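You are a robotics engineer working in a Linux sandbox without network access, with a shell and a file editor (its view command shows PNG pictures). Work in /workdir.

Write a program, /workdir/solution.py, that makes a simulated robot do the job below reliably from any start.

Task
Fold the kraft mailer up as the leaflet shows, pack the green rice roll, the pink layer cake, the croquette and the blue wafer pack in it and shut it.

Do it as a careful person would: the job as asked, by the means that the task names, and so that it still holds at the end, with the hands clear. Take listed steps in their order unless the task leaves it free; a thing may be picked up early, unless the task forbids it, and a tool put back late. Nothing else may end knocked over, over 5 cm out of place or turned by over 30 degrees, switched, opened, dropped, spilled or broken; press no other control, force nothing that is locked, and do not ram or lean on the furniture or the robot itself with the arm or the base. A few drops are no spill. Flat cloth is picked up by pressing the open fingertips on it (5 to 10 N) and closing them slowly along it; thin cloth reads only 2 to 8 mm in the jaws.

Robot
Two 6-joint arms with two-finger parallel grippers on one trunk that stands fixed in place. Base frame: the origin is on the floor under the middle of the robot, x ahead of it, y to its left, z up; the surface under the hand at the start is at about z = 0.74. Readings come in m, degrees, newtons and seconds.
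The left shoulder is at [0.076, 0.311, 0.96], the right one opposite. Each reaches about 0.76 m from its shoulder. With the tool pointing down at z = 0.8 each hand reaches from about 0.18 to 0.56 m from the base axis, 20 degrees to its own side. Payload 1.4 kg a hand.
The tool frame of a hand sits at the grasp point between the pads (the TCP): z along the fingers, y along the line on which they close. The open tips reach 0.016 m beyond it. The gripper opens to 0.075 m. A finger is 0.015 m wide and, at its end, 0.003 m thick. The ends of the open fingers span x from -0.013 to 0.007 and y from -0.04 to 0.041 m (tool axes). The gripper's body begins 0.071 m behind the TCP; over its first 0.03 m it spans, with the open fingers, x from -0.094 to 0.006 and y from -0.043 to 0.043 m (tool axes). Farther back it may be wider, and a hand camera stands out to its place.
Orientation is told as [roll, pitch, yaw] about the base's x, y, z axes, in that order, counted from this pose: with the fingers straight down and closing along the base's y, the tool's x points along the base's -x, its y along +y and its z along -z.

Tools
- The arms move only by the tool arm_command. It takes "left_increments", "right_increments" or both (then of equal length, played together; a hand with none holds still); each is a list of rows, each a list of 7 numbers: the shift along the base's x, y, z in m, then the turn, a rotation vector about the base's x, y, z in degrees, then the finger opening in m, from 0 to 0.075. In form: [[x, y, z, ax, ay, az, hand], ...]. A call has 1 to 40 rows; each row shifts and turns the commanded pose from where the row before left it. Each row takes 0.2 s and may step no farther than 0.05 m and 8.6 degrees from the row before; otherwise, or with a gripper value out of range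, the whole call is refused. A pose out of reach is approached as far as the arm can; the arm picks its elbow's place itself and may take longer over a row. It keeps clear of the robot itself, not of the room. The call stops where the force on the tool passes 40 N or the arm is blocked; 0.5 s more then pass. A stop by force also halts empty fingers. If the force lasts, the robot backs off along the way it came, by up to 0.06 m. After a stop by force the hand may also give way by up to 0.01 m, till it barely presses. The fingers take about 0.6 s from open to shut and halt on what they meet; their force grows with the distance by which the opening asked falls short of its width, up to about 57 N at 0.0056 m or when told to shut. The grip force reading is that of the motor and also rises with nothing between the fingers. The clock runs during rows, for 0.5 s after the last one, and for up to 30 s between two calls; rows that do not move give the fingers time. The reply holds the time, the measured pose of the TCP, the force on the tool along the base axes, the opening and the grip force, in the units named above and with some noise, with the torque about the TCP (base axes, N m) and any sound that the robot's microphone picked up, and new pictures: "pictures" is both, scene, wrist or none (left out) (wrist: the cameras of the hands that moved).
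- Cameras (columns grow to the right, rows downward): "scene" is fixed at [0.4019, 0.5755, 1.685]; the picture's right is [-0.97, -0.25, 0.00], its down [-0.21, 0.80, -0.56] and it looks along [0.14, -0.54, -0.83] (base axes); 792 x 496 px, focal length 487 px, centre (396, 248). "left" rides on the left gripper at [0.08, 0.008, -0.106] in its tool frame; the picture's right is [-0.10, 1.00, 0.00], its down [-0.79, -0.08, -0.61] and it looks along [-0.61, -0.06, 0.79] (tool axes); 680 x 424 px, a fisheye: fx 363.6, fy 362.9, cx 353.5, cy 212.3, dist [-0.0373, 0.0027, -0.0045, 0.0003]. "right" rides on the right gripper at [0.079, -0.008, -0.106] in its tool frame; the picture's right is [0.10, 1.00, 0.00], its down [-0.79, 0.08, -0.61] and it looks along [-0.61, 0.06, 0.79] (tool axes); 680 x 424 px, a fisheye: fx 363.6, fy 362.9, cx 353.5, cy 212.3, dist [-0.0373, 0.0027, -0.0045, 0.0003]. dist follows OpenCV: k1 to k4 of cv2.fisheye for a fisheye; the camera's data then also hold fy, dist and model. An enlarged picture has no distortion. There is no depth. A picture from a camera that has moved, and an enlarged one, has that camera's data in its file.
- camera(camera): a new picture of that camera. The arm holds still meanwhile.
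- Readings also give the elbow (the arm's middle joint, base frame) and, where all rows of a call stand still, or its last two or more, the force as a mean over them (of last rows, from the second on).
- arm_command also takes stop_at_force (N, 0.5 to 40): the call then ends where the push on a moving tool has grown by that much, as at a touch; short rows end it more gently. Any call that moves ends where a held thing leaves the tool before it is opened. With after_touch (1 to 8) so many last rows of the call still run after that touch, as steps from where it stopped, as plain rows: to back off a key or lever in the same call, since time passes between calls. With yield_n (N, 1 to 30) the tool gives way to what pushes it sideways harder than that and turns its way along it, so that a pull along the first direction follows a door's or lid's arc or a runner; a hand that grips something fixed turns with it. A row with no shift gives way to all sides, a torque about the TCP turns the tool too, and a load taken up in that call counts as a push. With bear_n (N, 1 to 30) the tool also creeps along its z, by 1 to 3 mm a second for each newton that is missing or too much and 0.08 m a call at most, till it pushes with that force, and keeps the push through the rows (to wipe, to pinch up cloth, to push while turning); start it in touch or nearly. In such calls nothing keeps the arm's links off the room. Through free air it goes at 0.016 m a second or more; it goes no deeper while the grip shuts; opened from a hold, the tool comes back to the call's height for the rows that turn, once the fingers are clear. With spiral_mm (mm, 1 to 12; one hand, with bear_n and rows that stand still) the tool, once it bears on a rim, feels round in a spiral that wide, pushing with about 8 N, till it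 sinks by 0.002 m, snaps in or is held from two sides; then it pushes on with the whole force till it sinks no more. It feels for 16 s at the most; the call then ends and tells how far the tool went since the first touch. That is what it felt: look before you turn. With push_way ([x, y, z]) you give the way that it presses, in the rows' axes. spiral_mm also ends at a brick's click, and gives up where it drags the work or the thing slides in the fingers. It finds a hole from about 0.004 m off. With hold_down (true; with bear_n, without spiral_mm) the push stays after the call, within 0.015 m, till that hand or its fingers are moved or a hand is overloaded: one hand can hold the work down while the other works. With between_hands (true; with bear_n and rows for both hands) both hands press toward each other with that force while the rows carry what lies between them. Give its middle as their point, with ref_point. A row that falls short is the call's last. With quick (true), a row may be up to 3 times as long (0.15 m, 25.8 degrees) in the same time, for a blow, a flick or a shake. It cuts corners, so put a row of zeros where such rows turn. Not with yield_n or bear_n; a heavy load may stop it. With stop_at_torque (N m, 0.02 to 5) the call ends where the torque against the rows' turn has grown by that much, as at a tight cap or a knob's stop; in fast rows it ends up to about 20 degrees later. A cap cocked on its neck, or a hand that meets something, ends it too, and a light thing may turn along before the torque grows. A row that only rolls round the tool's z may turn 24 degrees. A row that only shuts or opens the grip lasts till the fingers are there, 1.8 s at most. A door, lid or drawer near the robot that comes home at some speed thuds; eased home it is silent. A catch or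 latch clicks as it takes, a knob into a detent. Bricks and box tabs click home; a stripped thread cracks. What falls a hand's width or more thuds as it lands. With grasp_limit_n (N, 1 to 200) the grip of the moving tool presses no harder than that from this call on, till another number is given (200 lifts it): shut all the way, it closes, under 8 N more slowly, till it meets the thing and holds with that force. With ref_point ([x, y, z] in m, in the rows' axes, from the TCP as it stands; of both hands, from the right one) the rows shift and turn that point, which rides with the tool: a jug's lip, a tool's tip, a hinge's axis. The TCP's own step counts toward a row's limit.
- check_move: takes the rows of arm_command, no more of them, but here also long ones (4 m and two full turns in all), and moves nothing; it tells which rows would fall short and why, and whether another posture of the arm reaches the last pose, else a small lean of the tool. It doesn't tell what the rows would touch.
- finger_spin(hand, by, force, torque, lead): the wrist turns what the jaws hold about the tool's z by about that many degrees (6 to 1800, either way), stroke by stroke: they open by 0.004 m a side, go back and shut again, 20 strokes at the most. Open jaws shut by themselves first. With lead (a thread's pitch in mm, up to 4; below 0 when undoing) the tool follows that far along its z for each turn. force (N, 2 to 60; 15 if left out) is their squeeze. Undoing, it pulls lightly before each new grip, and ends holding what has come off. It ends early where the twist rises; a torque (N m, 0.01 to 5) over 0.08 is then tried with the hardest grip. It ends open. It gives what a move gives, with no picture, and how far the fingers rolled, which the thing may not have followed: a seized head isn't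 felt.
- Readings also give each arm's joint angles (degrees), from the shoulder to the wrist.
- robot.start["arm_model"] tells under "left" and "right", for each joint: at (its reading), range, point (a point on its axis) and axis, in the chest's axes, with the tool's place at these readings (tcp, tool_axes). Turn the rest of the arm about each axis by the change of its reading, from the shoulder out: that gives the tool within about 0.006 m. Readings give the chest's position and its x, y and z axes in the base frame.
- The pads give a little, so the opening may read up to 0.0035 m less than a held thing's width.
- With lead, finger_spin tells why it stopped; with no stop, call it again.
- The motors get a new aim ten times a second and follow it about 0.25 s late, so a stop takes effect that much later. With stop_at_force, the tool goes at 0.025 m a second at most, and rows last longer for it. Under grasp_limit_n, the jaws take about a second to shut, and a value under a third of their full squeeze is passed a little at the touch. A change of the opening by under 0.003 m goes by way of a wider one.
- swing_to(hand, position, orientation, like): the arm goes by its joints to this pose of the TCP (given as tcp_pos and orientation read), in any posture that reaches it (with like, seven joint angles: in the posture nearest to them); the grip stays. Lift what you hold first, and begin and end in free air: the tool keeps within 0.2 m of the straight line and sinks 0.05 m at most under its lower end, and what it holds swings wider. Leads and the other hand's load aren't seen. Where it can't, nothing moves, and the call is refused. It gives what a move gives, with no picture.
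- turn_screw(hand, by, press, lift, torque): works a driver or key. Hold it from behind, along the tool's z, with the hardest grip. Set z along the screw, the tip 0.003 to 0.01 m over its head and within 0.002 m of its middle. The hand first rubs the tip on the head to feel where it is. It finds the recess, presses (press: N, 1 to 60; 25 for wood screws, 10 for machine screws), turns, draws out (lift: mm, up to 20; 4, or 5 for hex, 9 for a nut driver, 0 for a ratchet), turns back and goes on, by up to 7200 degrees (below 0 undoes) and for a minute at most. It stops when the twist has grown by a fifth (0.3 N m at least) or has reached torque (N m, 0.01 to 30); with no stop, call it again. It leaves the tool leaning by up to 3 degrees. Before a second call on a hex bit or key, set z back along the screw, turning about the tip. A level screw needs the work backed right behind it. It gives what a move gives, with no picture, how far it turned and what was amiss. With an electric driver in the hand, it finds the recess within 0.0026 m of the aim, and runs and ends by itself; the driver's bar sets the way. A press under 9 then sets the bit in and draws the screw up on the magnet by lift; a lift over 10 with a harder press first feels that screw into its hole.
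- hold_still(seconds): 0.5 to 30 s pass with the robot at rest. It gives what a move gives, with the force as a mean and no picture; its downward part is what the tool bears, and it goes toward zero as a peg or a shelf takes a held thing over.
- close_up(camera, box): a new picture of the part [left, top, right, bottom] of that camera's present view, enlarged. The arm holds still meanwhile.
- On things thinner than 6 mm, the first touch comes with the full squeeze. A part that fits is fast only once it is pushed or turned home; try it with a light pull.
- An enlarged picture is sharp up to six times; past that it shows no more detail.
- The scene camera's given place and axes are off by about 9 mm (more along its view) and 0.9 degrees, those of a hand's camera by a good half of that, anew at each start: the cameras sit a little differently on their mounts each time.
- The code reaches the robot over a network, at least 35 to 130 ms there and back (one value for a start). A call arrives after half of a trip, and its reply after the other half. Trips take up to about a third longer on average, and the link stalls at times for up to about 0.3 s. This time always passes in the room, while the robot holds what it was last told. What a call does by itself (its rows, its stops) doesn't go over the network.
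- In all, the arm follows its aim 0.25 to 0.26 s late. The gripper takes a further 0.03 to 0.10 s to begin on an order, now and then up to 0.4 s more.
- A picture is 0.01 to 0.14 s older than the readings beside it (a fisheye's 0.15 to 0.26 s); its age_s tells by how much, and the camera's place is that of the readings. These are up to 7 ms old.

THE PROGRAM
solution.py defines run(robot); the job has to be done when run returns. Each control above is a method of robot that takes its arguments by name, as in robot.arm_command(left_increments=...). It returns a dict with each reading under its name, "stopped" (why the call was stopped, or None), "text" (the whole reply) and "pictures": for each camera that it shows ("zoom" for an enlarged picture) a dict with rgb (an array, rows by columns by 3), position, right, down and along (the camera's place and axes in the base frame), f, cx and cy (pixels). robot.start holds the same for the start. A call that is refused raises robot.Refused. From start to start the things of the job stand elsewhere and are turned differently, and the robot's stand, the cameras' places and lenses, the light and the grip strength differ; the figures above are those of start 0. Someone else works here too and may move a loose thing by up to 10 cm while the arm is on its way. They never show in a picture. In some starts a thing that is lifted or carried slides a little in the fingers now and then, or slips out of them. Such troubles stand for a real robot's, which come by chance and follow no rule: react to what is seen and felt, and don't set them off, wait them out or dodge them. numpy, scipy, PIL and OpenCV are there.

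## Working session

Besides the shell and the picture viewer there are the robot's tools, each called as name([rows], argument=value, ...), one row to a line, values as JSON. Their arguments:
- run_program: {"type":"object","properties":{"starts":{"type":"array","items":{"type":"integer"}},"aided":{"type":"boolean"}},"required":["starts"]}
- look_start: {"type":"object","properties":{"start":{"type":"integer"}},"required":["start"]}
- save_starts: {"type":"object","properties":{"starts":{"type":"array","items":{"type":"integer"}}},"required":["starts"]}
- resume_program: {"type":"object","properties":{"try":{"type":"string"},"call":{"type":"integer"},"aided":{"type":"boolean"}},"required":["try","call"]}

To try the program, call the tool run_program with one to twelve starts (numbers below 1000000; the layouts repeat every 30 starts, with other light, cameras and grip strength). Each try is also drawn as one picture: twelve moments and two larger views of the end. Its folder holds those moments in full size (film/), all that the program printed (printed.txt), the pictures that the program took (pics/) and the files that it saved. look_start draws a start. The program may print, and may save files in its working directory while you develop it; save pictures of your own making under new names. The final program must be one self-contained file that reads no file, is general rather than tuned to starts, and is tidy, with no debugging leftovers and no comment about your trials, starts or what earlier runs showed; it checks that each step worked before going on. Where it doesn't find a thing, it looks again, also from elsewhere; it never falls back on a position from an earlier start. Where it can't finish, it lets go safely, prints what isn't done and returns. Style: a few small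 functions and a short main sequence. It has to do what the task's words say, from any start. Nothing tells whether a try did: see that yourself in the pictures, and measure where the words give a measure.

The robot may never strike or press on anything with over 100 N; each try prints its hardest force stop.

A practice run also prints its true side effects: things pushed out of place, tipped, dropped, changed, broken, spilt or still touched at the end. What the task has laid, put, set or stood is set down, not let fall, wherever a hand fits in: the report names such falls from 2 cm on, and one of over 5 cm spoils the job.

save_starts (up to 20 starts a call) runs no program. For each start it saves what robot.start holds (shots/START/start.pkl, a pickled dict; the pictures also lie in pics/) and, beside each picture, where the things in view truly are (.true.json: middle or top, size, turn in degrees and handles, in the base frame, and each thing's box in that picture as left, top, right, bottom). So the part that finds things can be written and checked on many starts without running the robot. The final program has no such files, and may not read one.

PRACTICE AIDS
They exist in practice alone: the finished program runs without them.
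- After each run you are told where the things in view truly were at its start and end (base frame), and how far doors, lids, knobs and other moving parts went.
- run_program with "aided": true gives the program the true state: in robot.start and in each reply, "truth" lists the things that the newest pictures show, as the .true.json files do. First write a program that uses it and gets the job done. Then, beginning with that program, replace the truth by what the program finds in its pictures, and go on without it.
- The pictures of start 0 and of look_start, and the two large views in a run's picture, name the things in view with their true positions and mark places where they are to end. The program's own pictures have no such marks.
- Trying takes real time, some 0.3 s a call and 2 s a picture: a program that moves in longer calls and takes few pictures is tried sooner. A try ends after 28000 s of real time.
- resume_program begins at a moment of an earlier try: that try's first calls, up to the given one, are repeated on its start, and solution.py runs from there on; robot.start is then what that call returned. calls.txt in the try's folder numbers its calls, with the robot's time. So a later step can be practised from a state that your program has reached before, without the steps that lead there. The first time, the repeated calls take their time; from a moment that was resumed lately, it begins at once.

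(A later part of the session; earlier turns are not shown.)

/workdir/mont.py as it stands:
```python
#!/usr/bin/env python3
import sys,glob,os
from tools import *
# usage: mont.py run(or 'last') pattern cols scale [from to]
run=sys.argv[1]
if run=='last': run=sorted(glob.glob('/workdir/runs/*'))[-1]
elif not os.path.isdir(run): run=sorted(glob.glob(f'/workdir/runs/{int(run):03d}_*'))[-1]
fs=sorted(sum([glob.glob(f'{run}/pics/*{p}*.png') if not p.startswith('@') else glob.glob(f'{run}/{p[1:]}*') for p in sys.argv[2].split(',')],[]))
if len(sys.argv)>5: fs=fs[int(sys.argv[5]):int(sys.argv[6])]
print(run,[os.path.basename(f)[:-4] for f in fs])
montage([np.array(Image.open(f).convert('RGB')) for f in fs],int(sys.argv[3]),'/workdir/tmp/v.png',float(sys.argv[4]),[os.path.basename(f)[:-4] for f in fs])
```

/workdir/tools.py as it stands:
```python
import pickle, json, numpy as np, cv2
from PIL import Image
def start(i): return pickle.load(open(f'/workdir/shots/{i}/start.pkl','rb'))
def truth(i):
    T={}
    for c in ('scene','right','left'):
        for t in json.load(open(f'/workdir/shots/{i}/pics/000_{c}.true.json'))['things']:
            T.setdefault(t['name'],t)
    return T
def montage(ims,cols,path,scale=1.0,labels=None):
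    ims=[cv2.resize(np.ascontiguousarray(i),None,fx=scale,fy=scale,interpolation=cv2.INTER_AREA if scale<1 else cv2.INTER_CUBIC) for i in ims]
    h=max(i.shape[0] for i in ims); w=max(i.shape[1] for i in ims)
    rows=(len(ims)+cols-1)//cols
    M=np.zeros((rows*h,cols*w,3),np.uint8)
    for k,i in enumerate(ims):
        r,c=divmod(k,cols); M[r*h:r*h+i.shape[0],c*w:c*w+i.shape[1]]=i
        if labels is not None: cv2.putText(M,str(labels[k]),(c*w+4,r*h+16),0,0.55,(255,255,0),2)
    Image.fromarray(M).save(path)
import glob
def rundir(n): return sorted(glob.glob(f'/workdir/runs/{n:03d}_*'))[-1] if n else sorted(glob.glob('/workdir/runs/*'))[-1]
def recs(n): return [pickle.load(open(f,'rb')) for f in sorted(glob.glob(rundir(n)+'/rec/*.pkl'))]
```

```bash
cd /workdir; python mont.py runs/133_start304 421_left,424_left,427_left,431_left,435_left,438_left,442_left,449_left,452_left,459_left,466_left,476_left,483_left,491_left,498_left,504_left,510_left,518_left,522_left,529_left 4 0.55; cp tmp/v.png tmp/v1.png; python mont.py runs/133_start315 142_left,149_right,163_left,164_right,165_scene,168_left,175_right,187_left,188_right,191_left,214_left,215_right,219_right,224_left,231_left,237_left,240_left,248_right,260_right,281_left 4 0.55; sed -n 1420,1745p solution.py
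```

```text
runs/133_start304 ['421_left', '424_left', '427_left', '431_left', '435_left', '438_left', '442_left', '449_left', '452_left', '459_left', '466_left', '476_left', '483_left', '491_left', '498_left', '504_left', '510_left', '518_left', '522_left', '529_left']
runs/133_start315 ['142_left', '149_right', '163_left', '164_right', '165_scene', '168_left', '175_right', '187_left', '188_right', '191_left', '214_left', '215_right', '219_right', '224_left', '231_left', '237_left', '240_left', '248_right', '260_right', '281_left']
def box_place(rig):
    return 0.442, np.clip(rig.station(0.17, 0.0)[1], -0.05, 0.05), -90


def centre_box(rig):
    """Set the box where both hands reach into it, unless it stands there and is free."""
    hold = side_hold(rig, rig.front_hand)
    if not hold.held():
        card = rig.look(*HANDS, mm=4)
        if card.near(*box_place(rig)):
            return
        hold = side_hold(rig, 'left' if card.origin[1] > box_place(rig)[1] else 'right')
    hold.take().carry(*box_place(rig))
    hold.release()
    rig.park(*HANDS)
    if not rig.look(*HANDS, 'scene', mm=5).near(*box_place(rig)):
        raise Failed('the box could not be set in place')


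# ---------------------------------------------------------------- packing

class Snack:
    """A snack's hand, hue and least colour strength, size, the shape of its coloured part, and its u in the box."""

    def __init__(self, name, hand, hue, strength, size, corner, foot, u):
        self.name, self.hand, self.hue, self.strength, self.u = name, hand, hue, strength, u
        self.size = np.array(size) / 1000
        ball = unit(np.array([p for p in np.ndindex(3, 3, 3) if p != (1, 1, 1)]) - 1) * corner / 1000
        core = np.array(list(np.ndindex(2, 2, 2))) * 2 - 1
        self.shape = (core[:, None] * (self.size / 2 - corner / 1000) + ball).reshape(-1, 3)
        self.shape[:, 2] = np.maximum(self.shape[:, 2], foot / 1000 - self.size[2] / 2)

    def patches(self, picture):
        """The convex outlines of the patches of this snack's colour."""
        log = np.log(cv2.GaussianBlur(picture['rgb'].astype(np.float32), (0, 0), 0.8) + 8)
        colour = ((log[..., 0] - log[..., 1]) + 1j * (log[..., 2] - log[..., 1])) * np.exp(-1j * np.radians(self.hue))
        least = max(self.strength, np.percentile(colour.real, 90) + 0.1)
        mask = (colour.real > least) & (np.abs(colour.imag) < 0.44 * colour.real) & (log.max(2) > 3.6)
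        mask = (cv2.blur(mask.astype(np.float32), (3, 3)) > 0.4).astype(np.uint8)
        near = int(0.016 * picture['f'] / max(picture['position'][2] - TABLE, 0.1))
        count, groups = cv2.connectedComponents(cv2.dilate(mask, np.ones((near, near))))
        patches = [np.argwhere((groups == k) & (mask > 0))[:, ::-1] for k in range(1, count)]
        return [cv2.convexHull(np.ascontiguousarray(p, np.int32))[:, 0] + 0.5 for p in patches if len(p) > 25]

    def find(self, belief, picture, z=TABLE + 0.0135):
        """The snack's middle, the yaw of its length, and how well its patch fits (0 to 1); None if it is not seen."""
        cam, best = belief.camera(picture)[0], None

        def footprint(pixels):
            m = cv2.moments(cv2.convexHull((1000 * on_plane(cam, pixels, z)[:, :2]).astype(np.float32)))
            spread = np.sqrt(np.abs(np.linalg.eigvalsh([[m['mu20'], m['mu11']], [m['mu11'], m['mu02']]])) / max(m['m00'], 1))
            return (np.array([m['m10'], m['m01'], 0.0]) / max(m['m00'], 1) / 1000 + UP * z,
                    np.degrees(np.arctan2(2 * m['mu11'], m['mu20'] - m['mu02'])) / 2, spread + 1e-3)

        for patch in self.patches(picture):
            seen = middle, yaw, _ = footprint(patch)
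            if not (0.12 < middle[0] < 0.85 and abs(middle[1]) < 0.7):
                continue
            for _ in range(6):
                drawn = footprint(project(cam, middle + self.shape @ spin(UP, yaw).T))
                middle, yaw = middle + seen[0] - drawn[0], yaw + np.clip(wrap(2 * (seen[1] - drawn[1])) / 2, -15, 15)
            fit = np.prod(np.minimum(seen[2] / drawn[2], drawn[2] / seen[2]))
            if fit > 0.35 and (best is None or fit > best[2]):
                best = middle, yaw, fit
        return best


SNACKS = [Snack('green rice roll', 'left', -114, 0.35, (66, 28, 21), 8, 0, -43),
          Snack('pink layer cake', 'left', 28, 0.34, (54, 32, 20), 1, 12, -46),
          Snack('croquette', 'right', -68, 0.62, (66, 27, 21), 10, 0, 29),
          Snack('blue wafer pack', 'right', 124, 0.26, (61, 32, 18), 3, 0, 29)]


def spot(rig, snack, *cameras):
    """The best sight of a snack in new pictures of these cameras, or None."""
    sights = [snack.find(rig.belief, rig.picture(camera)) for camera in cameras]
    return max([sight for sight in sights if sight], key=lambda sight: sight[2], default=None)


def search(rig, snack):
    """Look for a snack from several places until it is seen."""
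    side = SIDE[snack.hand]
    for x, y, camera in ((0.38, 0.38, -AHEAD), (0.36, 0.25, side * LEFT), (0.34, 0.45, side * LEFT - AHEAD),
                         (0.34, 0.3, -side * LEFT - AHEAD), (0.45, 0.3, -AHEAD)):
        rig.travel({snack.hand: (np.array([x, side * y, 0.98]), tool_axes(UP, camera), 0.0)})
        sight = spot(rig, snack, snack.hand)
        if not sight or sight[2] < 0.6:
            sight = max([s for s in (sight, spot(rig, snack, 'scene')) if s], key=lambda s: s[2], default=None)
        if sight:
            return sight
    raise Failed(f'the {snack.name} was not found')


def grip_axes(hand, sight, facing=(0, 0, 0)):
    """The most upright way of the hand to span a snack, its camera not turned from facing; None if out of reach."""
    tip, yaw = sight[0] - UP * 0.0065, sight[1]
    home, card = unit((hand.chain.points[1] - tip) * [1, 1, 0]), hand.belief.card()
    for lean, tilt, twist in ((0, 0, 0), (0, 6, 0), (12, 6, 0), (24, 8, 0), (24, 10, 12), (30, 10, 20), (34, 10, 27)):
        for way in sorted((spin(UP, yaw + half) @ AHEAD for half in (0, 180)), key=lambda way: -way @ home):
            way = spin(UP, np.clip(np.degrees(np.arcsin(np.cross(way, home)[2])), -twist, twist)) @ way
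            across = np.cross(UP, way)
            axes = spin(way, -tilt * np.sign(across @ home)) @ tool_axes(leaning(way, lean), way)
            if way @ facing >= 0 and all(card.clears(p, axes) and hand.reaches(p, axes) for p in (tip, tip + UP * 0.06)):
                return axes
    return None


def lower(rig, name, tip, axes=None, slack=0.008):
    """Go gently down to a point. Returns whether the fingertips got to within so much of its height."""
    rig.move({name: [(tip, axes, None)]}, speed=0.007)
    return rig.hands[name].pose()[0][2] < tip[2] + slack


def holds(rig, snack):
    hand = rig.hands[snack.hand]
    return 0.014 < hand.opening < snack.size[1] + 0.008 and hand.squeeze > 4


def pick(rig, snack, sight, spare):
    """Close in on a snack, looking on the way, and take it with fingers this much wider. Returns whether it is held."""
    name, height, axes = snack.hand, 0.06, np.zeros((3, 3))
    for _ in range(6):
        tip = sight[0] * [1, 1, 0] + UP * (TABLE + 0.007)
        axes = grip_axes(rig.hands[name], sight, axes[:, 0])
        if axes is None:
            return False
        across = unit(axes[:, 1] * [1, 1, 0])
        askew = abs(across @ spin(UP, sight[1]) @ AHEAD)
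        rig.travel({name: (tip + UP * height, axes, snack.size[1] + spare + 0.02 * askew)})
        before, sight = sight, spot(rig, snack, name)
        if not sight:
            return False
        shift = sight[0] - before[0]
        if abs(shift @ across) > 0.009 or np.linalg.norm(shift) > 0.02 or abs(wrap(2 * (sight[1] - before[1]))) > 16:
            rig.move({name: [(tip + UP * 0.06, None, None)]})
            height = 0.06
        elif height > 0.03:
            height = 0.026
        else:
            tip += (shift + across * (shift @ across)) / 2
            if lower(rig, name, tip, slack=0.009):
                rig.move({name: [(None, None, 0.0)]}, grasp_limit_n=14, rest=2)
            rig.move({name: [(tip + UP * 0.04, None, None)]}, speed=0.012)
            return holds(rig, snack)
    return False


def set_down(rig, snack, tip):
    """Lower a held snack until it lies, open the fingers a little and draw them out along their length."""
    name, hand = snack.hand, rig.hands[snack.hand]
    lower(rig, name, tip)
    rig.move({name: [(None, None, hand.opening + more) for more in (0.0, 0.004, 0.008)]}, grasp_limit_n=200, rest=1)
    rig.move({name: [(tip - 0.04 * hand.aim[1][:, 2], None, None)]}, speed=0.02)


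def packing_pose(rig, name, lean, row):
    """A function that gives a hand's pose on its way to a row of the box, the wrist slanted away from the lid."""
    def pose(u, v, z):
        card, forward = rig.belief.card(), 21 if row > 0 else np.interp(z, (19, 46), (5, 16))
        return card.at(u, v, z), tool_axes(slanted(card, name, lean, forward), card.way(-SIDE[name], 0)), None

    return pose


def lay_in(rig, snack, lean, v):
    """From over the box, lower a snack where there is most room, move it over to its place and set it down."""
    name, hand, belief, u = snack.hand, rig.hands[snack.hand], rig.belief, snack.u
    for share in (1, 1, 0.6, 0.3):
        if not holds(rig, snack):
            return
        pose = packing_pose(rig, name, share * lean, v)
        rig.move({name: [pose(u, -18, 95)]})
        picture = rig.picture(name)
        belief.loosen(8, 4)
        belief.update([picture])
        tip = hand.pose()[0]
        sight = snack.find(belief, picture, tip[2] + 0.0065)
        off = np.clip(1000 * (sight[0] - tip) @ belief.card().axes[:, 0] - 4 * SIDE[name], -20, 20) if sight else 0.0
        way_in = np.sign(u) * 44 - off, min(v, 16)
        rig.move({name: [pose(*way_in, 80)]})
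        if all(lower(rig, name, *pose(*way_in, z)[:2]) for z in (46, 19)):
            rig.move({name: [pose(u - off, v, 19)]}, speed=0.008)
            set_down(rig, snack, pose(u - off, v, 8 if v > 0 else 4)[0])
            rig.move({name: [pose(u, -18, 100)]})
            return
    raise Failed(f'the {snack.name} would not go into the box')


def place(rig, snack):
    """Carry a snack low and wide of the lid's wing to the box and lay it in, or else back to where it lay."""
    name, hand, own = snack.hand, rig.hands[snack.hand], -SIDE[snack.hand]
    (tip, axes), card = hand.aim, rig.belief.card()
    row = -19 if any(other.hand == name for other in SNACKS if other.name in rig.packed) else 33
    lean = min(np.degrees(np.arcsin(-axes[2, 0])), 22)
    pose = packing_pose(rig, name, lean, row)
    wide = tip + card.way(own, 0) * max(260 - own * card.local(tip)[0], 0) / 1000
    way = [(tip, axes, None), (wide, axes, None), pose(own * 260, -40, 48)]
    try:
        for goal in way[1:]:
            rig.travel({name: goal})
        if not rig.look(*HANDS, mm=4).near(*box_place(rig)):
            raise Failed('the box has been moved')
        way += [pose(own * 180, -20, 48), pose(own * 160, -20, 95)]
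        rig.move({name: way[3:]})
        lay_in(rig, snack, lean, row)
    except Failed:
        if holds(rig, snack):
            rig.move({name: [(np.maximum(hand.aim[0], [0, -1, way[-1][0][2]]), None, None)]})
            for goal in way[::-1]:
                rig.travel({name: goal})
            set_down(rig, snack, tip - UP * 0.04)
        raise


def slide(rig, name, point, axes, way, force):
    """Press the shut fingertips on a point and move them on by a way, with what lies under them."""
    rig.travel({name: (point + UP * 0.05, axes, 0.0)})
    rig.move({name: [(point + UP * 0.025, None, None)]})
    lower(rig, name, point - UP * 0.004)
    rig.move({name: [(point, None, None, -force * UP), (point + way, None, None, force * (0.5 * unit(way) - UP))]}, speed=0.01)
    rig.lift_off(name, 0.06)


def coax(rig, snack, sight):
    """Draw a snack that lies beyond the hand's grasp nearer, with its tray or else by its top. Returns its new sight."""
    name, hand = snack.hand, rig.hands[snack.hand]
    home = (hand.chain.points[1] - sight[0]) * [1, 1, 0]
    way = unit(home) * np.clip(np.linalg.norm(home) - 0.545, 0.04, 0.08)
    axes = hand.within_reach(sight[0] + UP * 0.03, tool_axes(UP, SIDE[name] * np.cross(home, UP) + 0.3 * home), 0.49)
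    rig.travel({name: (sight[0] + 0.03 * unit(home) + UP * 0.04, axes, 0.0)})
    middle, yaw, _ = spot(rig, snack, name) or sight
    beside = spin(UP, yaw) @ LEFT * 0.036
    beside *= np.sign(beside @ home)
    slide(rig, name, middle + beside - UP * 0.01, axes, way, 7)
    sight = search(rig, snack)
    if (sight[0] - middle) @ way > 0.35 * way @ way:
        rig.strokes_back.append((name, middle + beside / 2 - UP * 0.01 + 0.8 * way, axes, -way, 7))
        return sight
    slide(rig, name, sight[0] + UP * snack.size[2] / 2, axes, 0.035 * unit(way), 4)
    return search(rig, snack)


def too_far(rig, snack, sight, spare):
    """Whether a snack would be beyond the hand's grasp if it lay so much farther from the shoulder."""
    hand = rig.hands[snack.hand]
    away = unit((sight[0] - hand.chain.points[1]) * [1, 1, 0])
    return not in_box(rig, sight) and grip_axes(hand, (sight[0] + spare * away, sight[1])) is None


def in_box(rig, sight):
    return bool(sight) and (np.abs(rig.belief.card().local(sight[0])[:2]) < [88, 58]).all()


def pack_one(rig, snack, tries):
    """Make one try at packing a snack. Returns whether it is then seen to lie in the box."""
    sight = search(rig, snack)
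    for _ in range(3 * (tries > 0)):
        if too_far(rig, snack, sight, 0.008 * tries):
            sight = coax(rig, snack, sight)
    if not in_box(rig, sight) and pick(rig, snack, sight, (0.03, 0.03, 0.013)[tries % 3]):
        place(rig, snack)
        picture = rig.picture(snack.hand)
        rig.belief.loosen(5, 3)
        rig.belief.update([picture])
        sight = snack.find(rig.belief, picture, TABLE + 0.012)
    rig.move({snack.hand: [(np.maximum(rig.hands[snack.hand].aim[0], [0, -1, 0.86]), None, None)]})
    rig.park(snack.hand)
    return in_box(rig, sight)


def pack(rig):
    """Pack the snacks in turn; one that is far off or will not come waits until the others are in."""
    centre_box(rig)
    for tries in range(6):
        for snack in SNACKS:
            if snack.name not in rig.packed and pack_one(rig, snack, tries):
                rig.packed.add(snack.name)
    for snack in SNACKS:
        if snack.name not in rig.packed:
            raise Failed(f'the {snack.name} could not be packed')


def overhang(rig, name, viewer):
    """How far the outermost snack on a hand's side reaches towards its wall, and its top, as the other hand sees it."""
    card, own = rig.belief.card(), -SIDE[viewer]
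    rig.travel({viewer: (card.at(own * 110, 0, 120), tool_axes(slanted(card, viewer, 10, 5), card.way(own, 0)), 0.075)})
    picture = rig.picture(viewer)
    rig.belief.loosen(3, 2)
    rig.belief.update([picture])
    rig.park(viewer)
    card, ends = rig.belief.card(), []
    for snack in SNACKS:
        sight = snack.find(rig.belief, picture, TABLE + 0.012)
        if snack.hand == name and in_box(rig, sight) and sight[2] > 0.6:
            along = -SIDE[name] * card.local(sight[0] + snack.shape @ spin(UP, sight[1]).T)[:, 0]
            ends.append((along.max(), *card.local(sight[0])[:2], 1000 * snack.size[2] + 1))
    return max(ends, default=(0, 0, 0, 0))


def clear_lanes(rig):
    """Slide a snack that lies where a wing of the lid is to come down inwards; the other hand keeps the box back."""
    for name, other, limit in (('left', 'right', 80), ('right', 'left', 69)):
        for _ in range(2):
            end, u, v, top = overhang(rig, name, other)
            if end <= limit:
                break
            card, pose, side = rig.belief.card(), packing_pose(rig, name, 10, v), SIDE[name]
            axes = tool_axes(slanted(card, other, 45, 0), card.way(side, 0))
            rig.travel({name: (*pose(u, -18, 105)[:2], 0.0), other: (card.at(side * 135, 0, 70), axes, 0.075)})
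            rig.move({other: [(card.at(side * 94, 0, 28), None, None)]}, speed=0.015)
            slide(rig, name, *pose(u, v, top)[:2], card.way(side, 0) * (end - limit + 8) / 1000, 4)
            rig.move({name: [pose(u, -18, 105)], other: [(card.at(side * 135, 0, 70), None, None)]})
            rig.park(*HANDS)
    centre_box(rig)


def return_trays(rig):
    """Slide a tray that was drawn nearer back to where it stood."""
    while rig.strokes_back:
        stroke = rig.strokes_back.pop()
        slide(rig, *stroke)
        rig.park(stroke[0])


# ---------------------------------------------------------------- the lid
```

View /workdir/tmp/v1.png

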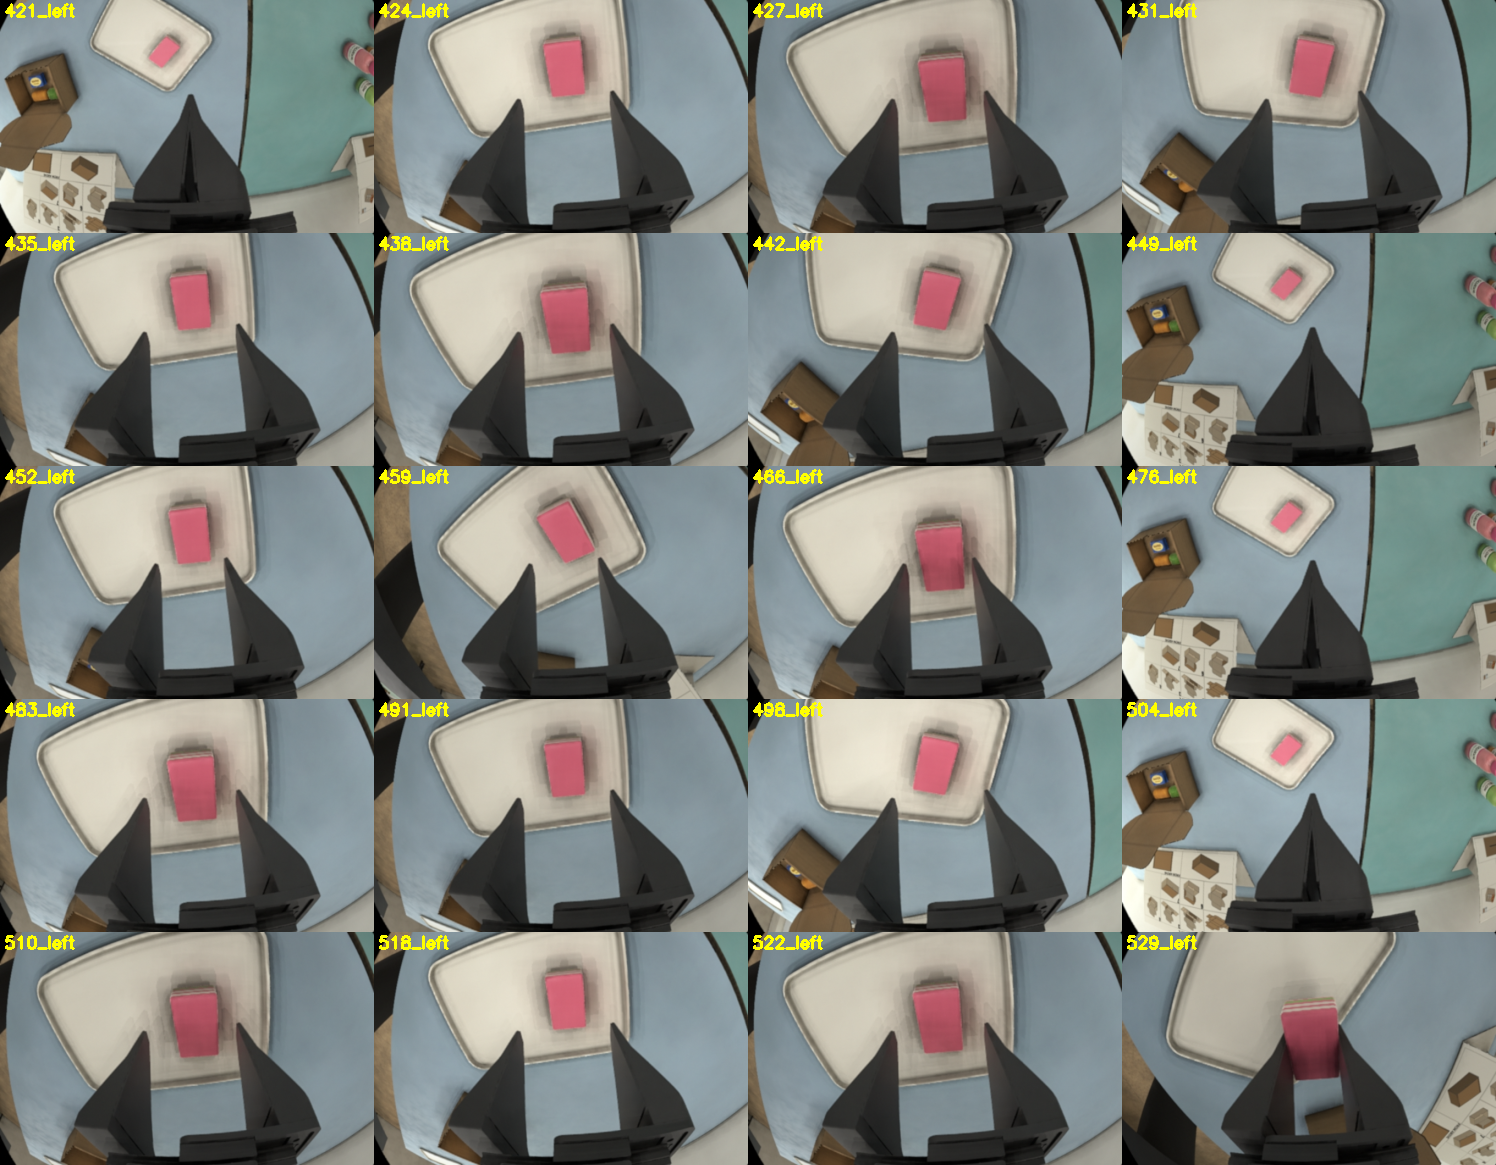

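View /workdir/tmp/v.png

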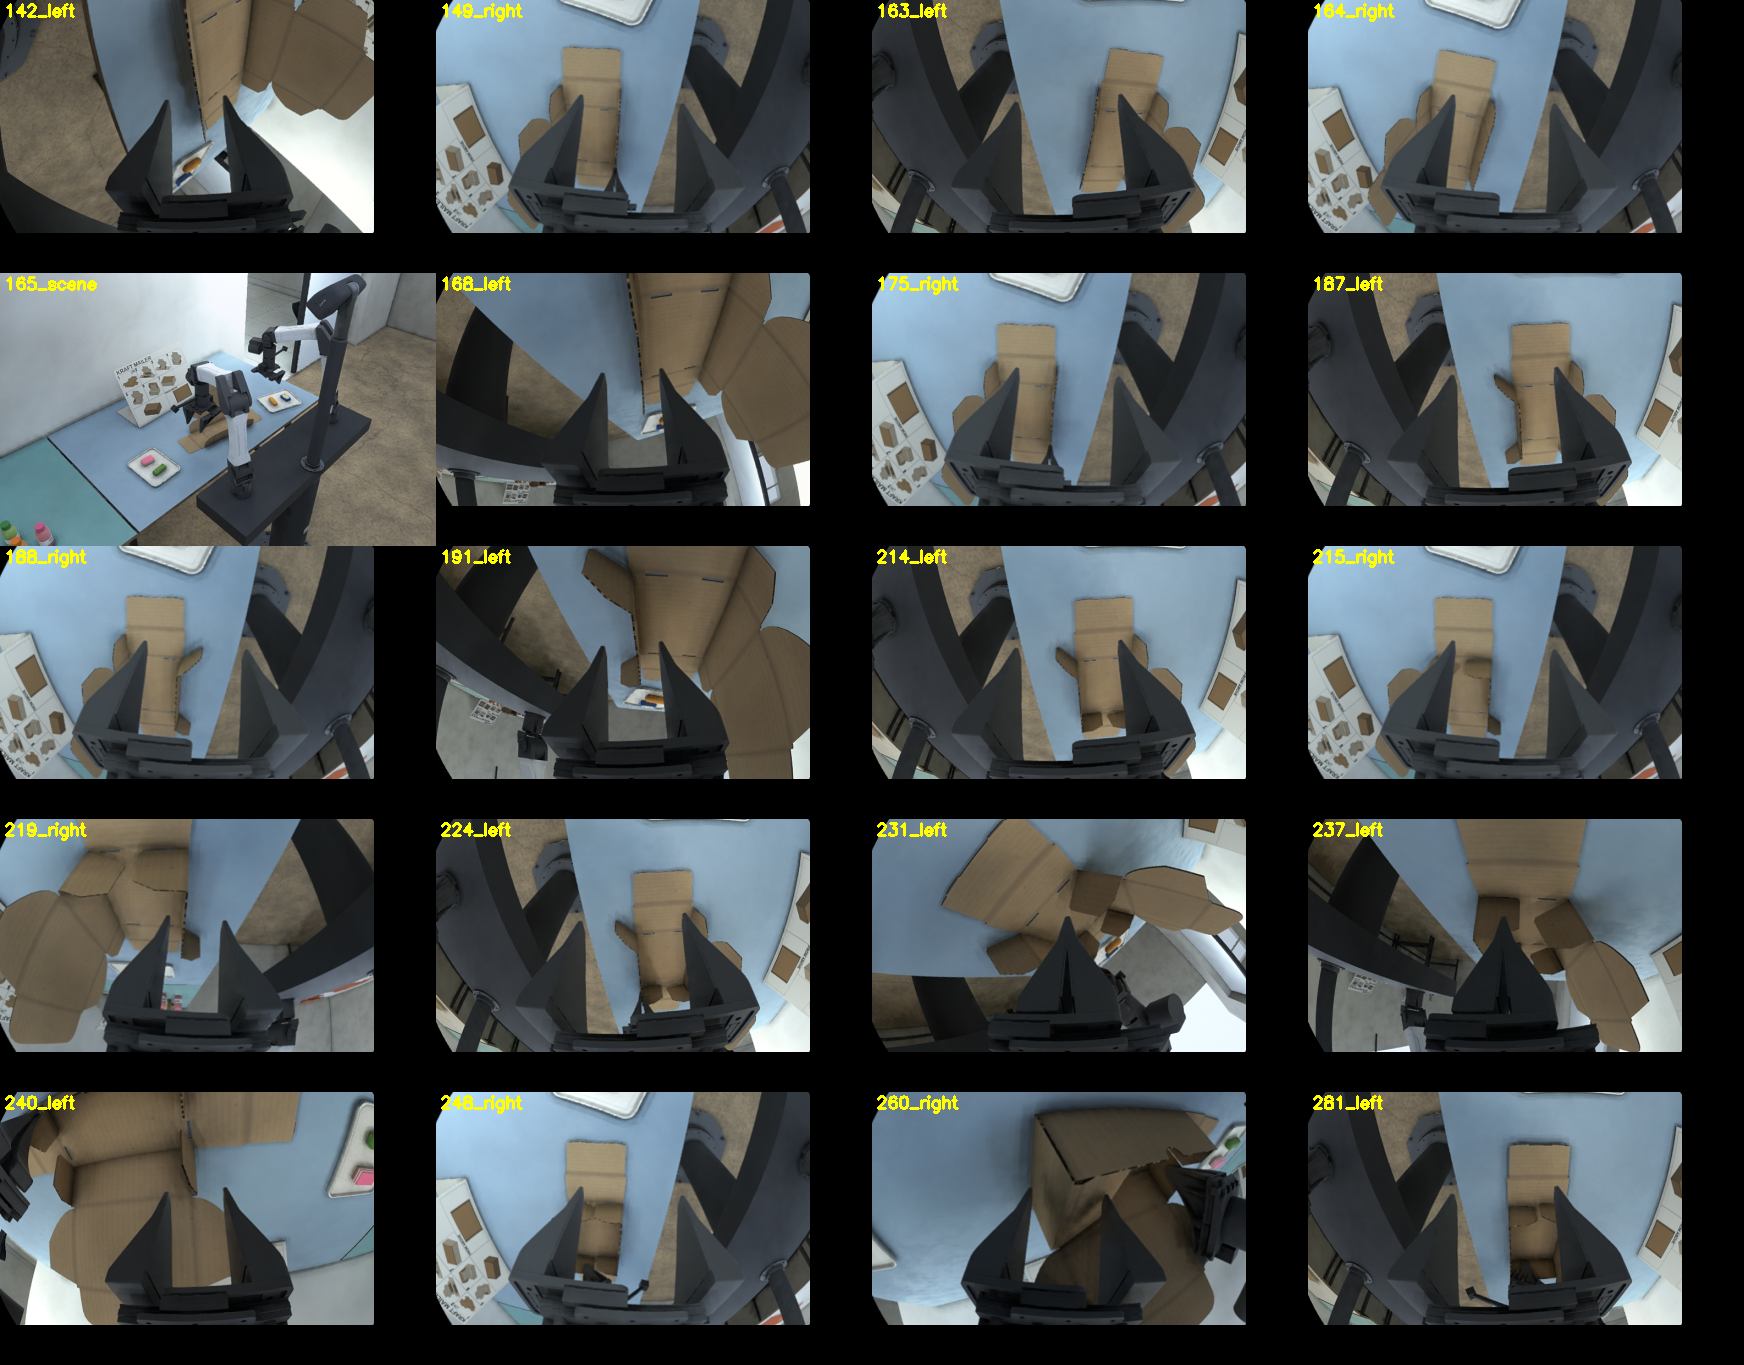

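```bash
cd /workdir; cp solution.py tmp/solution_133.py; ls src; wc -l src/*; cat build.py; echo ------; cat dev.py; echo ------; cat rp.py; echo ------; cat rr.py; echo -----; cat res.sh lg.sh
```

```text
a_geom.py
b_card.py
c_belief.py
d_rig.py
e_find.py
f_flat.py
g_walls.py
h_sides.py
i_pack.py
j_lid.py
k_main.py
  138 src/a_geom.py
  143 src/b_card.py
  288 src/c_belief.py
  234 src/d_rig.py
   55 src/e_find.py
   73 src/f_flat.py
  287 src/g_walls.py
  239 src/h_sides.py
  310 src/i_pack.py
  163 src/j_lid.py
   50 src/k_main.py
 1980 total
"""src/*.py -> solution.py without the development lines"""
import glob,re,ast,sys
parts=[]
for f in sorted(glob.glob('/workdir/src/*.py')):
    parts.append('\n'.join(l for l in open(f).read().split('\n') if not l.rstrip().endswith('#D')).strip('\n'))
s='\n\n\n'.join(parts)+'\n'
s=re.sub(r'\n{4,}','\n\n\n',s); ast.parse(s)
assert 'peek(' not in s and not re.search(r'(?<![.\w])log\(',s)
out=sys.argv[1] if sys.argv[1:] else '/workdir/solution.py'
open(out,'w').write(s); print(len(s.split('\n')),'lines; longest',max(map(len,s.split('\n'))))
------
"""loads the parts of the program into one namespace"""
import glob as _g
for _f in sorted(_g.glob('/workdir/src/*.py')):
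    exec(compile(open(_f).read(),_f,'exec'),globals())
np.set_printoptions(precision=1,suppress=True,linewidth=220)
def tag(r,name,key=None):
    p=dict(r['pictures'][key or name],camera=name)
    if name in HANDS: p['q']=np.radians(r[name+'_joint angles'])[Chain.JOINTS]
    return p
def toolR(o): return Rotation.from_euler('xyz',o,degrees=True).as_matrix()@DOWN
def overlay(bel,pic,trace=True):
    im=pic['rgb'].copy(); cam,_=bel.camera(pic); card=bel.card()
    P,_,_=card.rim(); d=P-cam['position']; L=np.linalg.norm(d,axis=1)
    vis=card.hit(cam['position'],d/L[:,None])[1]>L-0.003
    for a in project(cam,P[vis&(d@cam['along']>0.02)]): cv2.circle(im,(int(a[0]),int(a[1])),1,(255,0,0),-1)
    if trace and (getattr(bel,'trace',None) or {}).get(pic['camera']):
        for a,g in zip(*bel.trace[pic['camera']][1:]): cv2.circle(im,(int(a[0]),int(a[1])),1,(0,255,0) if g else (255,255,0),-1)
    return im
import pickle,os,time
from PIL import Image
class Proxy:
    """counts calls, keeps replies and the truth, saves the state for resuming"""
    def __init__(s,robot): s.r=robot; s.start=robot.start; s.n=0; s.truth={}; s.seen={}; s.Refused=robot.Refused; s.rig=None; s.note(robot.start)
    def note(s,r):
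        if r.get('pictures') and r.get('truth'):
            s.seen={t['name'].replace('kraft mailer ',''):t for t in r['truth']}; s.truth.update(s.seen)
    def __getattr__(s,k):
        if k.startswith('__'): raise AttributeError(k)
        def f(**kw):
            r=getattr(s.r,k)(**kw); s.n+=1; s.note(r)
            os.makedirs('rec',exist_ok=True); pickle.dump(dict(r,call=k,kw=kw),open(f'rec/{s.n:04d}.pkl','wb'))
            odd=[l for l in r['text'].split('\n') if not l.startswith(('stops so far','clock','left_','right_','left joints','right joints','chest'))]
            if k not in('camera','close_up') and ([l for l in odd if not l.startswith('hardest press')] or r['stopped']): log('  !',s.n,(r['stopped'] or '')[:90],' | '.join(l for l in odd if not l.startswith(('hardest press','stopped in')))[:130])
            return r
        return f
def checkpoint(rig,name=''):
    px=rig.robot; rig.robot=None; os.makedirs('ck',exist_ok=True)
    pickle.dump((rig,px.n,px.truth),open(f'ck/{px.n}.pkl','wb')); rig.robot=px
    if name: print('== ck',px.n,name,'t=%.0f'%rig.reply['clock'])
def begin(robot,resume=None):
    px=Proxy(robot)
    if resume:
        rig,px.n,px.truth=pickle.load(open(_g.glob(f'/workdir/runs/{resume[0]:03d}_*/ck/{resume[1]}.pkl')[0],'rb')); rig.robot=px
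        return rig
    return Rig(px)
def short(n): return ''.join(w[0] for w in n.split())
TRUE={'front wall':'front','back wall':'back','lid':'lid','tuck flap':'tuck'}
for _s,_S in (('left','L'),('right','R')):
    for _a,_b in (('front ear','front ear'),('back ear','back ear'),('outer wall','outer'),('wall top','top'),('inner wall','inner'),('lid wing','wing')): TRUE[f'{_s} {_a}']=f'{_b} {_S}'
def ang(rig):
    s=rig.robot.seen; m=s.get('kraft mailer',{})
    print('    T',m.get('centre'),m.get('yaw'),m.get('tilt'),{TRUE[n]:t['now'] for n,t in s.items() if 'now' in t and abs(t['now'])>0.5})
def adopt(rig,place=False):
    """copy the true crease angles (and place) into the belief"""
    b=rig.belief
    for n,t in rig.robot.seen.items():
        if 'now' in t: b.expect(TRUE[n],t['now'],0.3)
def hold(card,yaw,*tilts):
    """tool down with the camera towards azimuth yaw of the box frame, then tilted about box axes"""
    R=spin(UP,yaw-180)@DOWN
    for ax,d in tilts: R=spin({'u':[1,0,0],'v':[0,1,0],'z':UP}[ax],d)@R
    return card.axes@R
def say(rig,h,tag=''):
    H=rig.hands[h]; c=rig.belief.card(); p,R=H.pose()
    print(rig.robot.n,tag,h[0],'tip',c.local(p),'aim',c.local(H.aim[0]),'rot',np.degrees(rotvec(R@H.aim[1].T))@c.axes,'F',H.force@c.axes,'w %.1f'%(1000*H.opening),'MISS %.3f'%H.miss if getattr(H,'miss',0)>1e-3 else '')
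def see(rig,cam,use=True):
    p=rig.picture(cam); rig.belief.trace=None
    if use=='truth': adopt(rig)
    n=rig.belief.update(p) if use else 0
    os.makedirs('ov',exist_ok=True); Image.fromarray(overlay(rig.belief,p)).save(f'ov/{rig.robot.n:04d}_{cam}.png'); checkpoint(rig)
    return p
def quickstart(robot):
    rig=begin(robot); b=rig.belief; m=rig.robot.truth['kraft mailer']
    b.x[54:57]=[*m['centre'][:2],np.radians(m['yaw'])]; b.loosen(1,0.3)
    b.update(dict(robot.start['pictures']['scene'],camera='scene'))
    rig.move({h:[(np.array([0.36,s*0.16,0.9]),spin(UP,-s*35)@DOWN,0.075)] for h,s in (('left',1),('right',-1))},rest=1)
    for h in HANDS:
        p=rig.picture(h); H=rig.hands[h]
        print(h,b.calibrate_mount(p,H.tcp,H.tool,H.opening),b.update(p))
    return rig
def zoom(rig,h,side=0,half=30):
    H=rig.hands[h]; x=353.5+side*(H.opening/2+0.0016)/0.142*363+(-6 if h=='left' else 6); y=170
    return rig.robot.close_up(camera=h,box=[int(x-half*1.6),int(y-half),int(x+half*1.6),int(y+half)])
def retruth(rig,cam):
    """look, and put the card where the truth says (mm rounding only)"""
    see(rig,cam,False); adopt(rig); ang(rig)
def line(rig,h,*names,tag=''):
    H=rig.hands[h]; c=rig.belief.card(); p,R=H.pose(); s=rig.robot.seen; inv={v:k for k,v in TRUE.items()}; m=s.get('kraft mailer',{})
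    print(rig.robot.n,tag,c.local(p),'F',(H.force@c.axes).round(),[s.get(inv[n],{}).get('now') for n in names],m.get('centre'),m.get('yaw'))
def reach(rig,h,tip,R):
    H=rig.hands[h]; q,m=H.chain.inverse(tip-TIP*R[:,2],R,H.aim_q); _,_,P,_=H.chain.forward(q)
    return 'miss %.3f q %s wrist-dist %.3f'%(m,np.degrees(q).round(),np.linalg.norm(P[3]-P[1]))
_move=Rig.move
def _ckmove(self,*a,**k):
    if isinstance(self.robot,Proxy) and hasattr(self,'reply'): checkpoint(self)
    return _move(self,*a,**k)
Rig.move=_ckmove
_picture=Rig.picture
def _ckpicture(self,*a,**k):
    if isinstance(self.robot,Proxy) and hasattr(self,'reply'): checkpoint(self)
    return _picture(self,*a,**k)
Rig.picture=_ckpicture
def est(rig): c=rig.belief.card(); print('    E',c.origin[:2]*1000,round(c.yaw,1),{k:round(v) for k,v in c.angle.items() if abs(v)>2})
def park(rig,name): rig.travel({name:(np.array([0.36,SIDE[name]*0.25,0.95]),tool_axes(UP,SIDE[name]*LEFT),0.075)})

# ---- harness for whole runs
import traceback
def log(*a):
    with open('log.txt','a') as f: print(*a,file=f)
def state(rig):
    c=rig.belief.card(); s=rig.robot.seen; m=s.get('kraft mailer'); out=[]
    out.append('E(%.0f,%.0f,%.0f)'%(*c.origin[:2]*1000,c.yaw))
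    if m: out.append('T-E(%.0f,%.0f,%.0f)'%(*(np.array(m['centre'][:2])-c.origin[:2])*1000,wrap(m['yaw']-c.yaw))+(' tilt%s'%m['tilt'] if m.get('tilt') else ''))
    T={TRUE[n]:t['now'] for n,t in s.items() if 'now' in t}; last=rig.__dict__.setdefault('last',{})
    for n in CREASES:
        t=T.get(n); e=c.angle[n]
        if t is not None and (abs(t-last.get(n,0))>2.5 or abs(t-e)>7): out.append('%s %.0f/%.0f'%(short(n) if ' ' in n else n,t,e)); last[n]=t
    return ' '.join(out)
_update=Belief.update
CUR=[None]
def _logupdate(self,pictures,unsure=(),guesses=(),lost=False):
    self.trace={}; rig=CUR[0]
    if rig is not None:
        os.makedirs('bp',exist_ok=True); pickle.dump((self,pictures,unsure,rig.robot.truth),open(f'bp/{rig.robot.n:04d}.pkl','wb'))
    _update(self,pictures,unsure,guesses,lost)
    if rig is not None:
        a,b,j=self.overlap; ov='%.2f'%a+('>%.2f JUMP '%b+str({k:round(v) for k,v in zip(['x','y','yaw']+CREASES,j*([1000]*2+[57.3]*17)) if v}) if j.any() else '')
        os.makedirs('ov',exist_ok=True); ns=[]
        for p in pictures:
            t=self.trace.get(p['camera']); ns.append(p['camera'][0]+str(int(t[2].sum()) if t else 0))
            Image.fromarray(overlay(self,p)).save(f'ov/{rig.robot.n:04d}_{p["camera"]}.jpg',quality=88)
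        log(rig.robot.n,*ns,ov,state(rig))
Belief.update=_logupdate
PEEK=[True]
def peek(rig,name,*more):
    if not PEEK[0]: return
    T={}
    if more and str(more[0]) in('back','rolled'):
        for h in HANDS: rig.picture(h); T.update(rig.robot.seen)
    p=rig.picture('scene'); H=rig.hands[name]; c=rig.belief.card(); rig.robot.seen={**T,**rig.robot.seen}
    if T: more=(*more[:-1],'B',T.get('back wall',{}).get('now'),'Fr',T.get('front wall',{}).get('now'),more[-1])
    os.makedirs('ov',exist_ok=True); Image.fromarray(overlay(rig.belief,p,False)).save(f'ov/{rig.robot.n:04d}_peek.jpg',quality=88)
    log(rig.robot.n,'peek',state(rig),'| tip',c.local(H.pose()[0]).round(),'aim',c.local(H.aim[0]).round(),'F',(H.force@c.axes).round(),*more)
_steer=Hand.steer
def _logsteer(self,*a):
    r=_steer(self,*a)
    if self.miss>0.003 and CUR[0] is not None and getattr(self,'told_miss',None)!=CUR[0].robot.n:
        self.told_miss=CUR[0].robot.n; log('  MISS',CUR[0].robot.n,self.name,'%.3f'%self.miss,np.degrees(self.aim_q).round())
    return r
Hand.steer=_logsteer
def whole(robot,resume=None,last=None,peeks=True,first=None):
    """resume=(run,start,step name)"""
    PEEK[0]=peeks; names=[s.__name__ for s in STEPS]; at=first; first=0
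    if resume:
        px=Proxy(robot); rig,px.n,px.truth=pickle.load(open(_g.glob(f'/workdir/runs/{resume[0]:03d}_start{resume[1]}/ck/{resume[2]}.pkl')[0],'rb')); rig.robot=px; first=names.index(at or resume[2])
    if resume and resume[2] in('left_wing','tuck_in','shut_lid'): rig.holds['right']='lid'
    if resume: pass
    else: rig=begin(robot)
    CUR[0]=rig
    for step in STEPS[first:names.index(last)+1 if last else None]:
        px=rig.robot; rig.robot=None; os.makedirs('ck',exist_ok=True); pickle.dump((rig,px.n,px.truth),open(f'ck/{step.__name__}.pkl','wb')); rig.robot=px
        log('==',step.__name__,px.n)
        try:
            e=attempt(rig,step)
            if e: log('FAILED',e); print('FAILED',step.__name__,e); return
        except Exception: log(traceback.format_exc()); print('ERROR',step.__name__,traceback.format_exc()[-300:]); return
    log('== end',rig.robot.n); print('DONE')
Rig.move=_move; Rig.picture=_picture
def pickonly(robot):
    """only find, coax and pick the snacks, and lay them on the blank"""
    global place,in_box
    rig=begin(robot); CUR[0]=rig
    look_round(rig)
    done=set()
    def place(rig,s):
        p=np.array([0.36+0.05*(s.u>0),SIDE[s.hand]*0.09,0.79]); R=tool_axes(UP,SIDE[s.hand]*LEFT)
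        rig.travel({s.hand:(p,R,None)}); ok=holds(rig,s); log('HELD',s.name,ok,rig.hands[s.hand].opening)
        if ok: done.add(s.name)
        set_down(rig,s,p-UP*0.042)
    in_box=lambda rig,sight:False
    for tries in range(4):
        for s in SNACKS:
            if s.name not in done:
                try: pack_one(rig,s,tries)
                except Failed as e: log('RETRY',e)
    log('== end',rig.robot.n,len(done)); print('DONE',len(done))
def angs(rig,name,tag=''):
    """log the true angles that matter to a side wall"""
    if not PEEK[0]: return
    T={}
    for h in (*HANDS,'scene'): rig.picture(h); T.update(rig.robot.seen)
    A={TRUE[n]:t['now'] for n,t in T.items() if 'now' in t}; L=LETTER[name]; H=rig.hands[name]; c=rig.belief.card(); m=T.get('kraft mailer',{})
    log(rig.robot.n,tag,{short(k) if ' ' in k else k:A.get(k) for k in ('back','front','back ear '+L,'front ear '+L,*side_creases(L))},'tilt',m.get('tilt'),'tip',c.local(H.pose()[0]).round(),'aim',c.local(H.aim[0]).round(),'F',(H.force@c.axes).round(),'w %.1f'%(H.opening*1000))
def tru(rig,name,tag,*creases):
    """log these true angles and the hand's place"""
    T={}
    for h in (*HANDS,'scene'): rig.picture(h); T.update(rig.robot.seen)
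    A={TRUE[n]:t['now'] for n,t in T.items() if 'now' in t}; H=rig.hands[name]; c=rig.belief.card(); m=T.get('kraft mailer',{})
    log(rig.robot.n,tag,{short(k) if ' ' in k else k:A.get(k) for k in creases},m.get('centre'),m.get('yaw'),m.get('tilt'),'tip',c.local(H.pose()[0]).round(),'aim',c.local(H.aim[0]).round(),'F',(H.force@c.axes).round())
def restore(robot,run,step):
    px=Proxy(robot); st=int(os.getcwd().split('start')[-1]); PEEK[0]=False
    rig,px.n,px.truth=pickle.load(open(f'/workdir/runs/{run:03d}_start{st}/ck/{step}.pkl','rb')); rig.robot=px; CUR[0]=rig
    return rig,st
------
import sys,pickle,numpy as np
from tools import montage
run=sys.argv[1]; ims=[];names=[]
for n in sys.argv[2].split(','):
    r=pickle.load(open(f'/workdir/runs/{run}/rec/{int(n):04d}.pkl','rb'))
    for c,p in r['pictures'].items(): ims.append(p['rgb']); names.append(f'{n} {c}')
montage(ims,int(sys.argv[3]),'/workdir/tmp/v.png',float(sys.argv[4]),names)
------
import pickle,glob,sys,numpy as np
np.set_printoptions(precision=1,suppress=True,linewidth=220)
run,h,a,b=sys.argv[1],sys.argv[2],int(sys.argv[3]),int(sys.argv[4])
d=sorted(glob.glob('runs/*'))[-1] if run=='last' else sorted(glob.glob(f'runs/{int(run):03d}_*'))[-1] if run.isdigit() else 'runs/'+run
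for n in range(a,b+1):
    try: r=pickle.load(open(f'{d}/rec/{n:04d}.pkl','rb'))
    except FileNotFoundError: continue
    if r['call']=='camera':
        print(n,'cam',r['kw']['camera'],[(t['name'][:8],t.get('centre'),t.get('yaw')) for t in r.get('truth',[]) if len(sys.argv)>5 and any(w in t['name'] for w in sys.argv[5].split(','))]); continue
    odd=[l for l in r['text'].split('\n') if not l.startswith(('stops so far','clock','left_','right_','left joints','right joints','chest'))]
    print(n,r['clock'],{k[0]:len(v) for k,v in r['kw'].items() if 'incr' in k},np.array(r[h+'_tcp_pos'])*1000,'F',r[h+'_wrist_force'],'w',r[h+'_gripper_width'],r[h+'_grip_force'],r['stopped'] or '',odd or '')
-----
#!/bin/bash
# res.sh RUN step [last]  -> solution.py resumes that run at that step
cat > /workdir/solution.py <<F
import sys; sys.path.insert(0,'/workdir')
from dev import *
def run(robot): whole(robot,($1,int(os.getcwd().split('start')[-1]),'$2'),${3:+'$3'})
F
grep -H "== $2 " /workdir/runs/$(printf %03d $1)_*/log.txt | sed 's/.*runs.//; s/.log.txt:==//' | tr '\n' ';'
#!/bin/bash
# lg.sh RUN_START [from-step] [lines]
sed -n "/^== ${2:-lay_out}/,\$p" /workdir/runs/$1/log.txt | grep -v '^  File\|^    \|^Traceback\|^$' | cut -c1-${4:-190} | head -n ${3:-60}
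```

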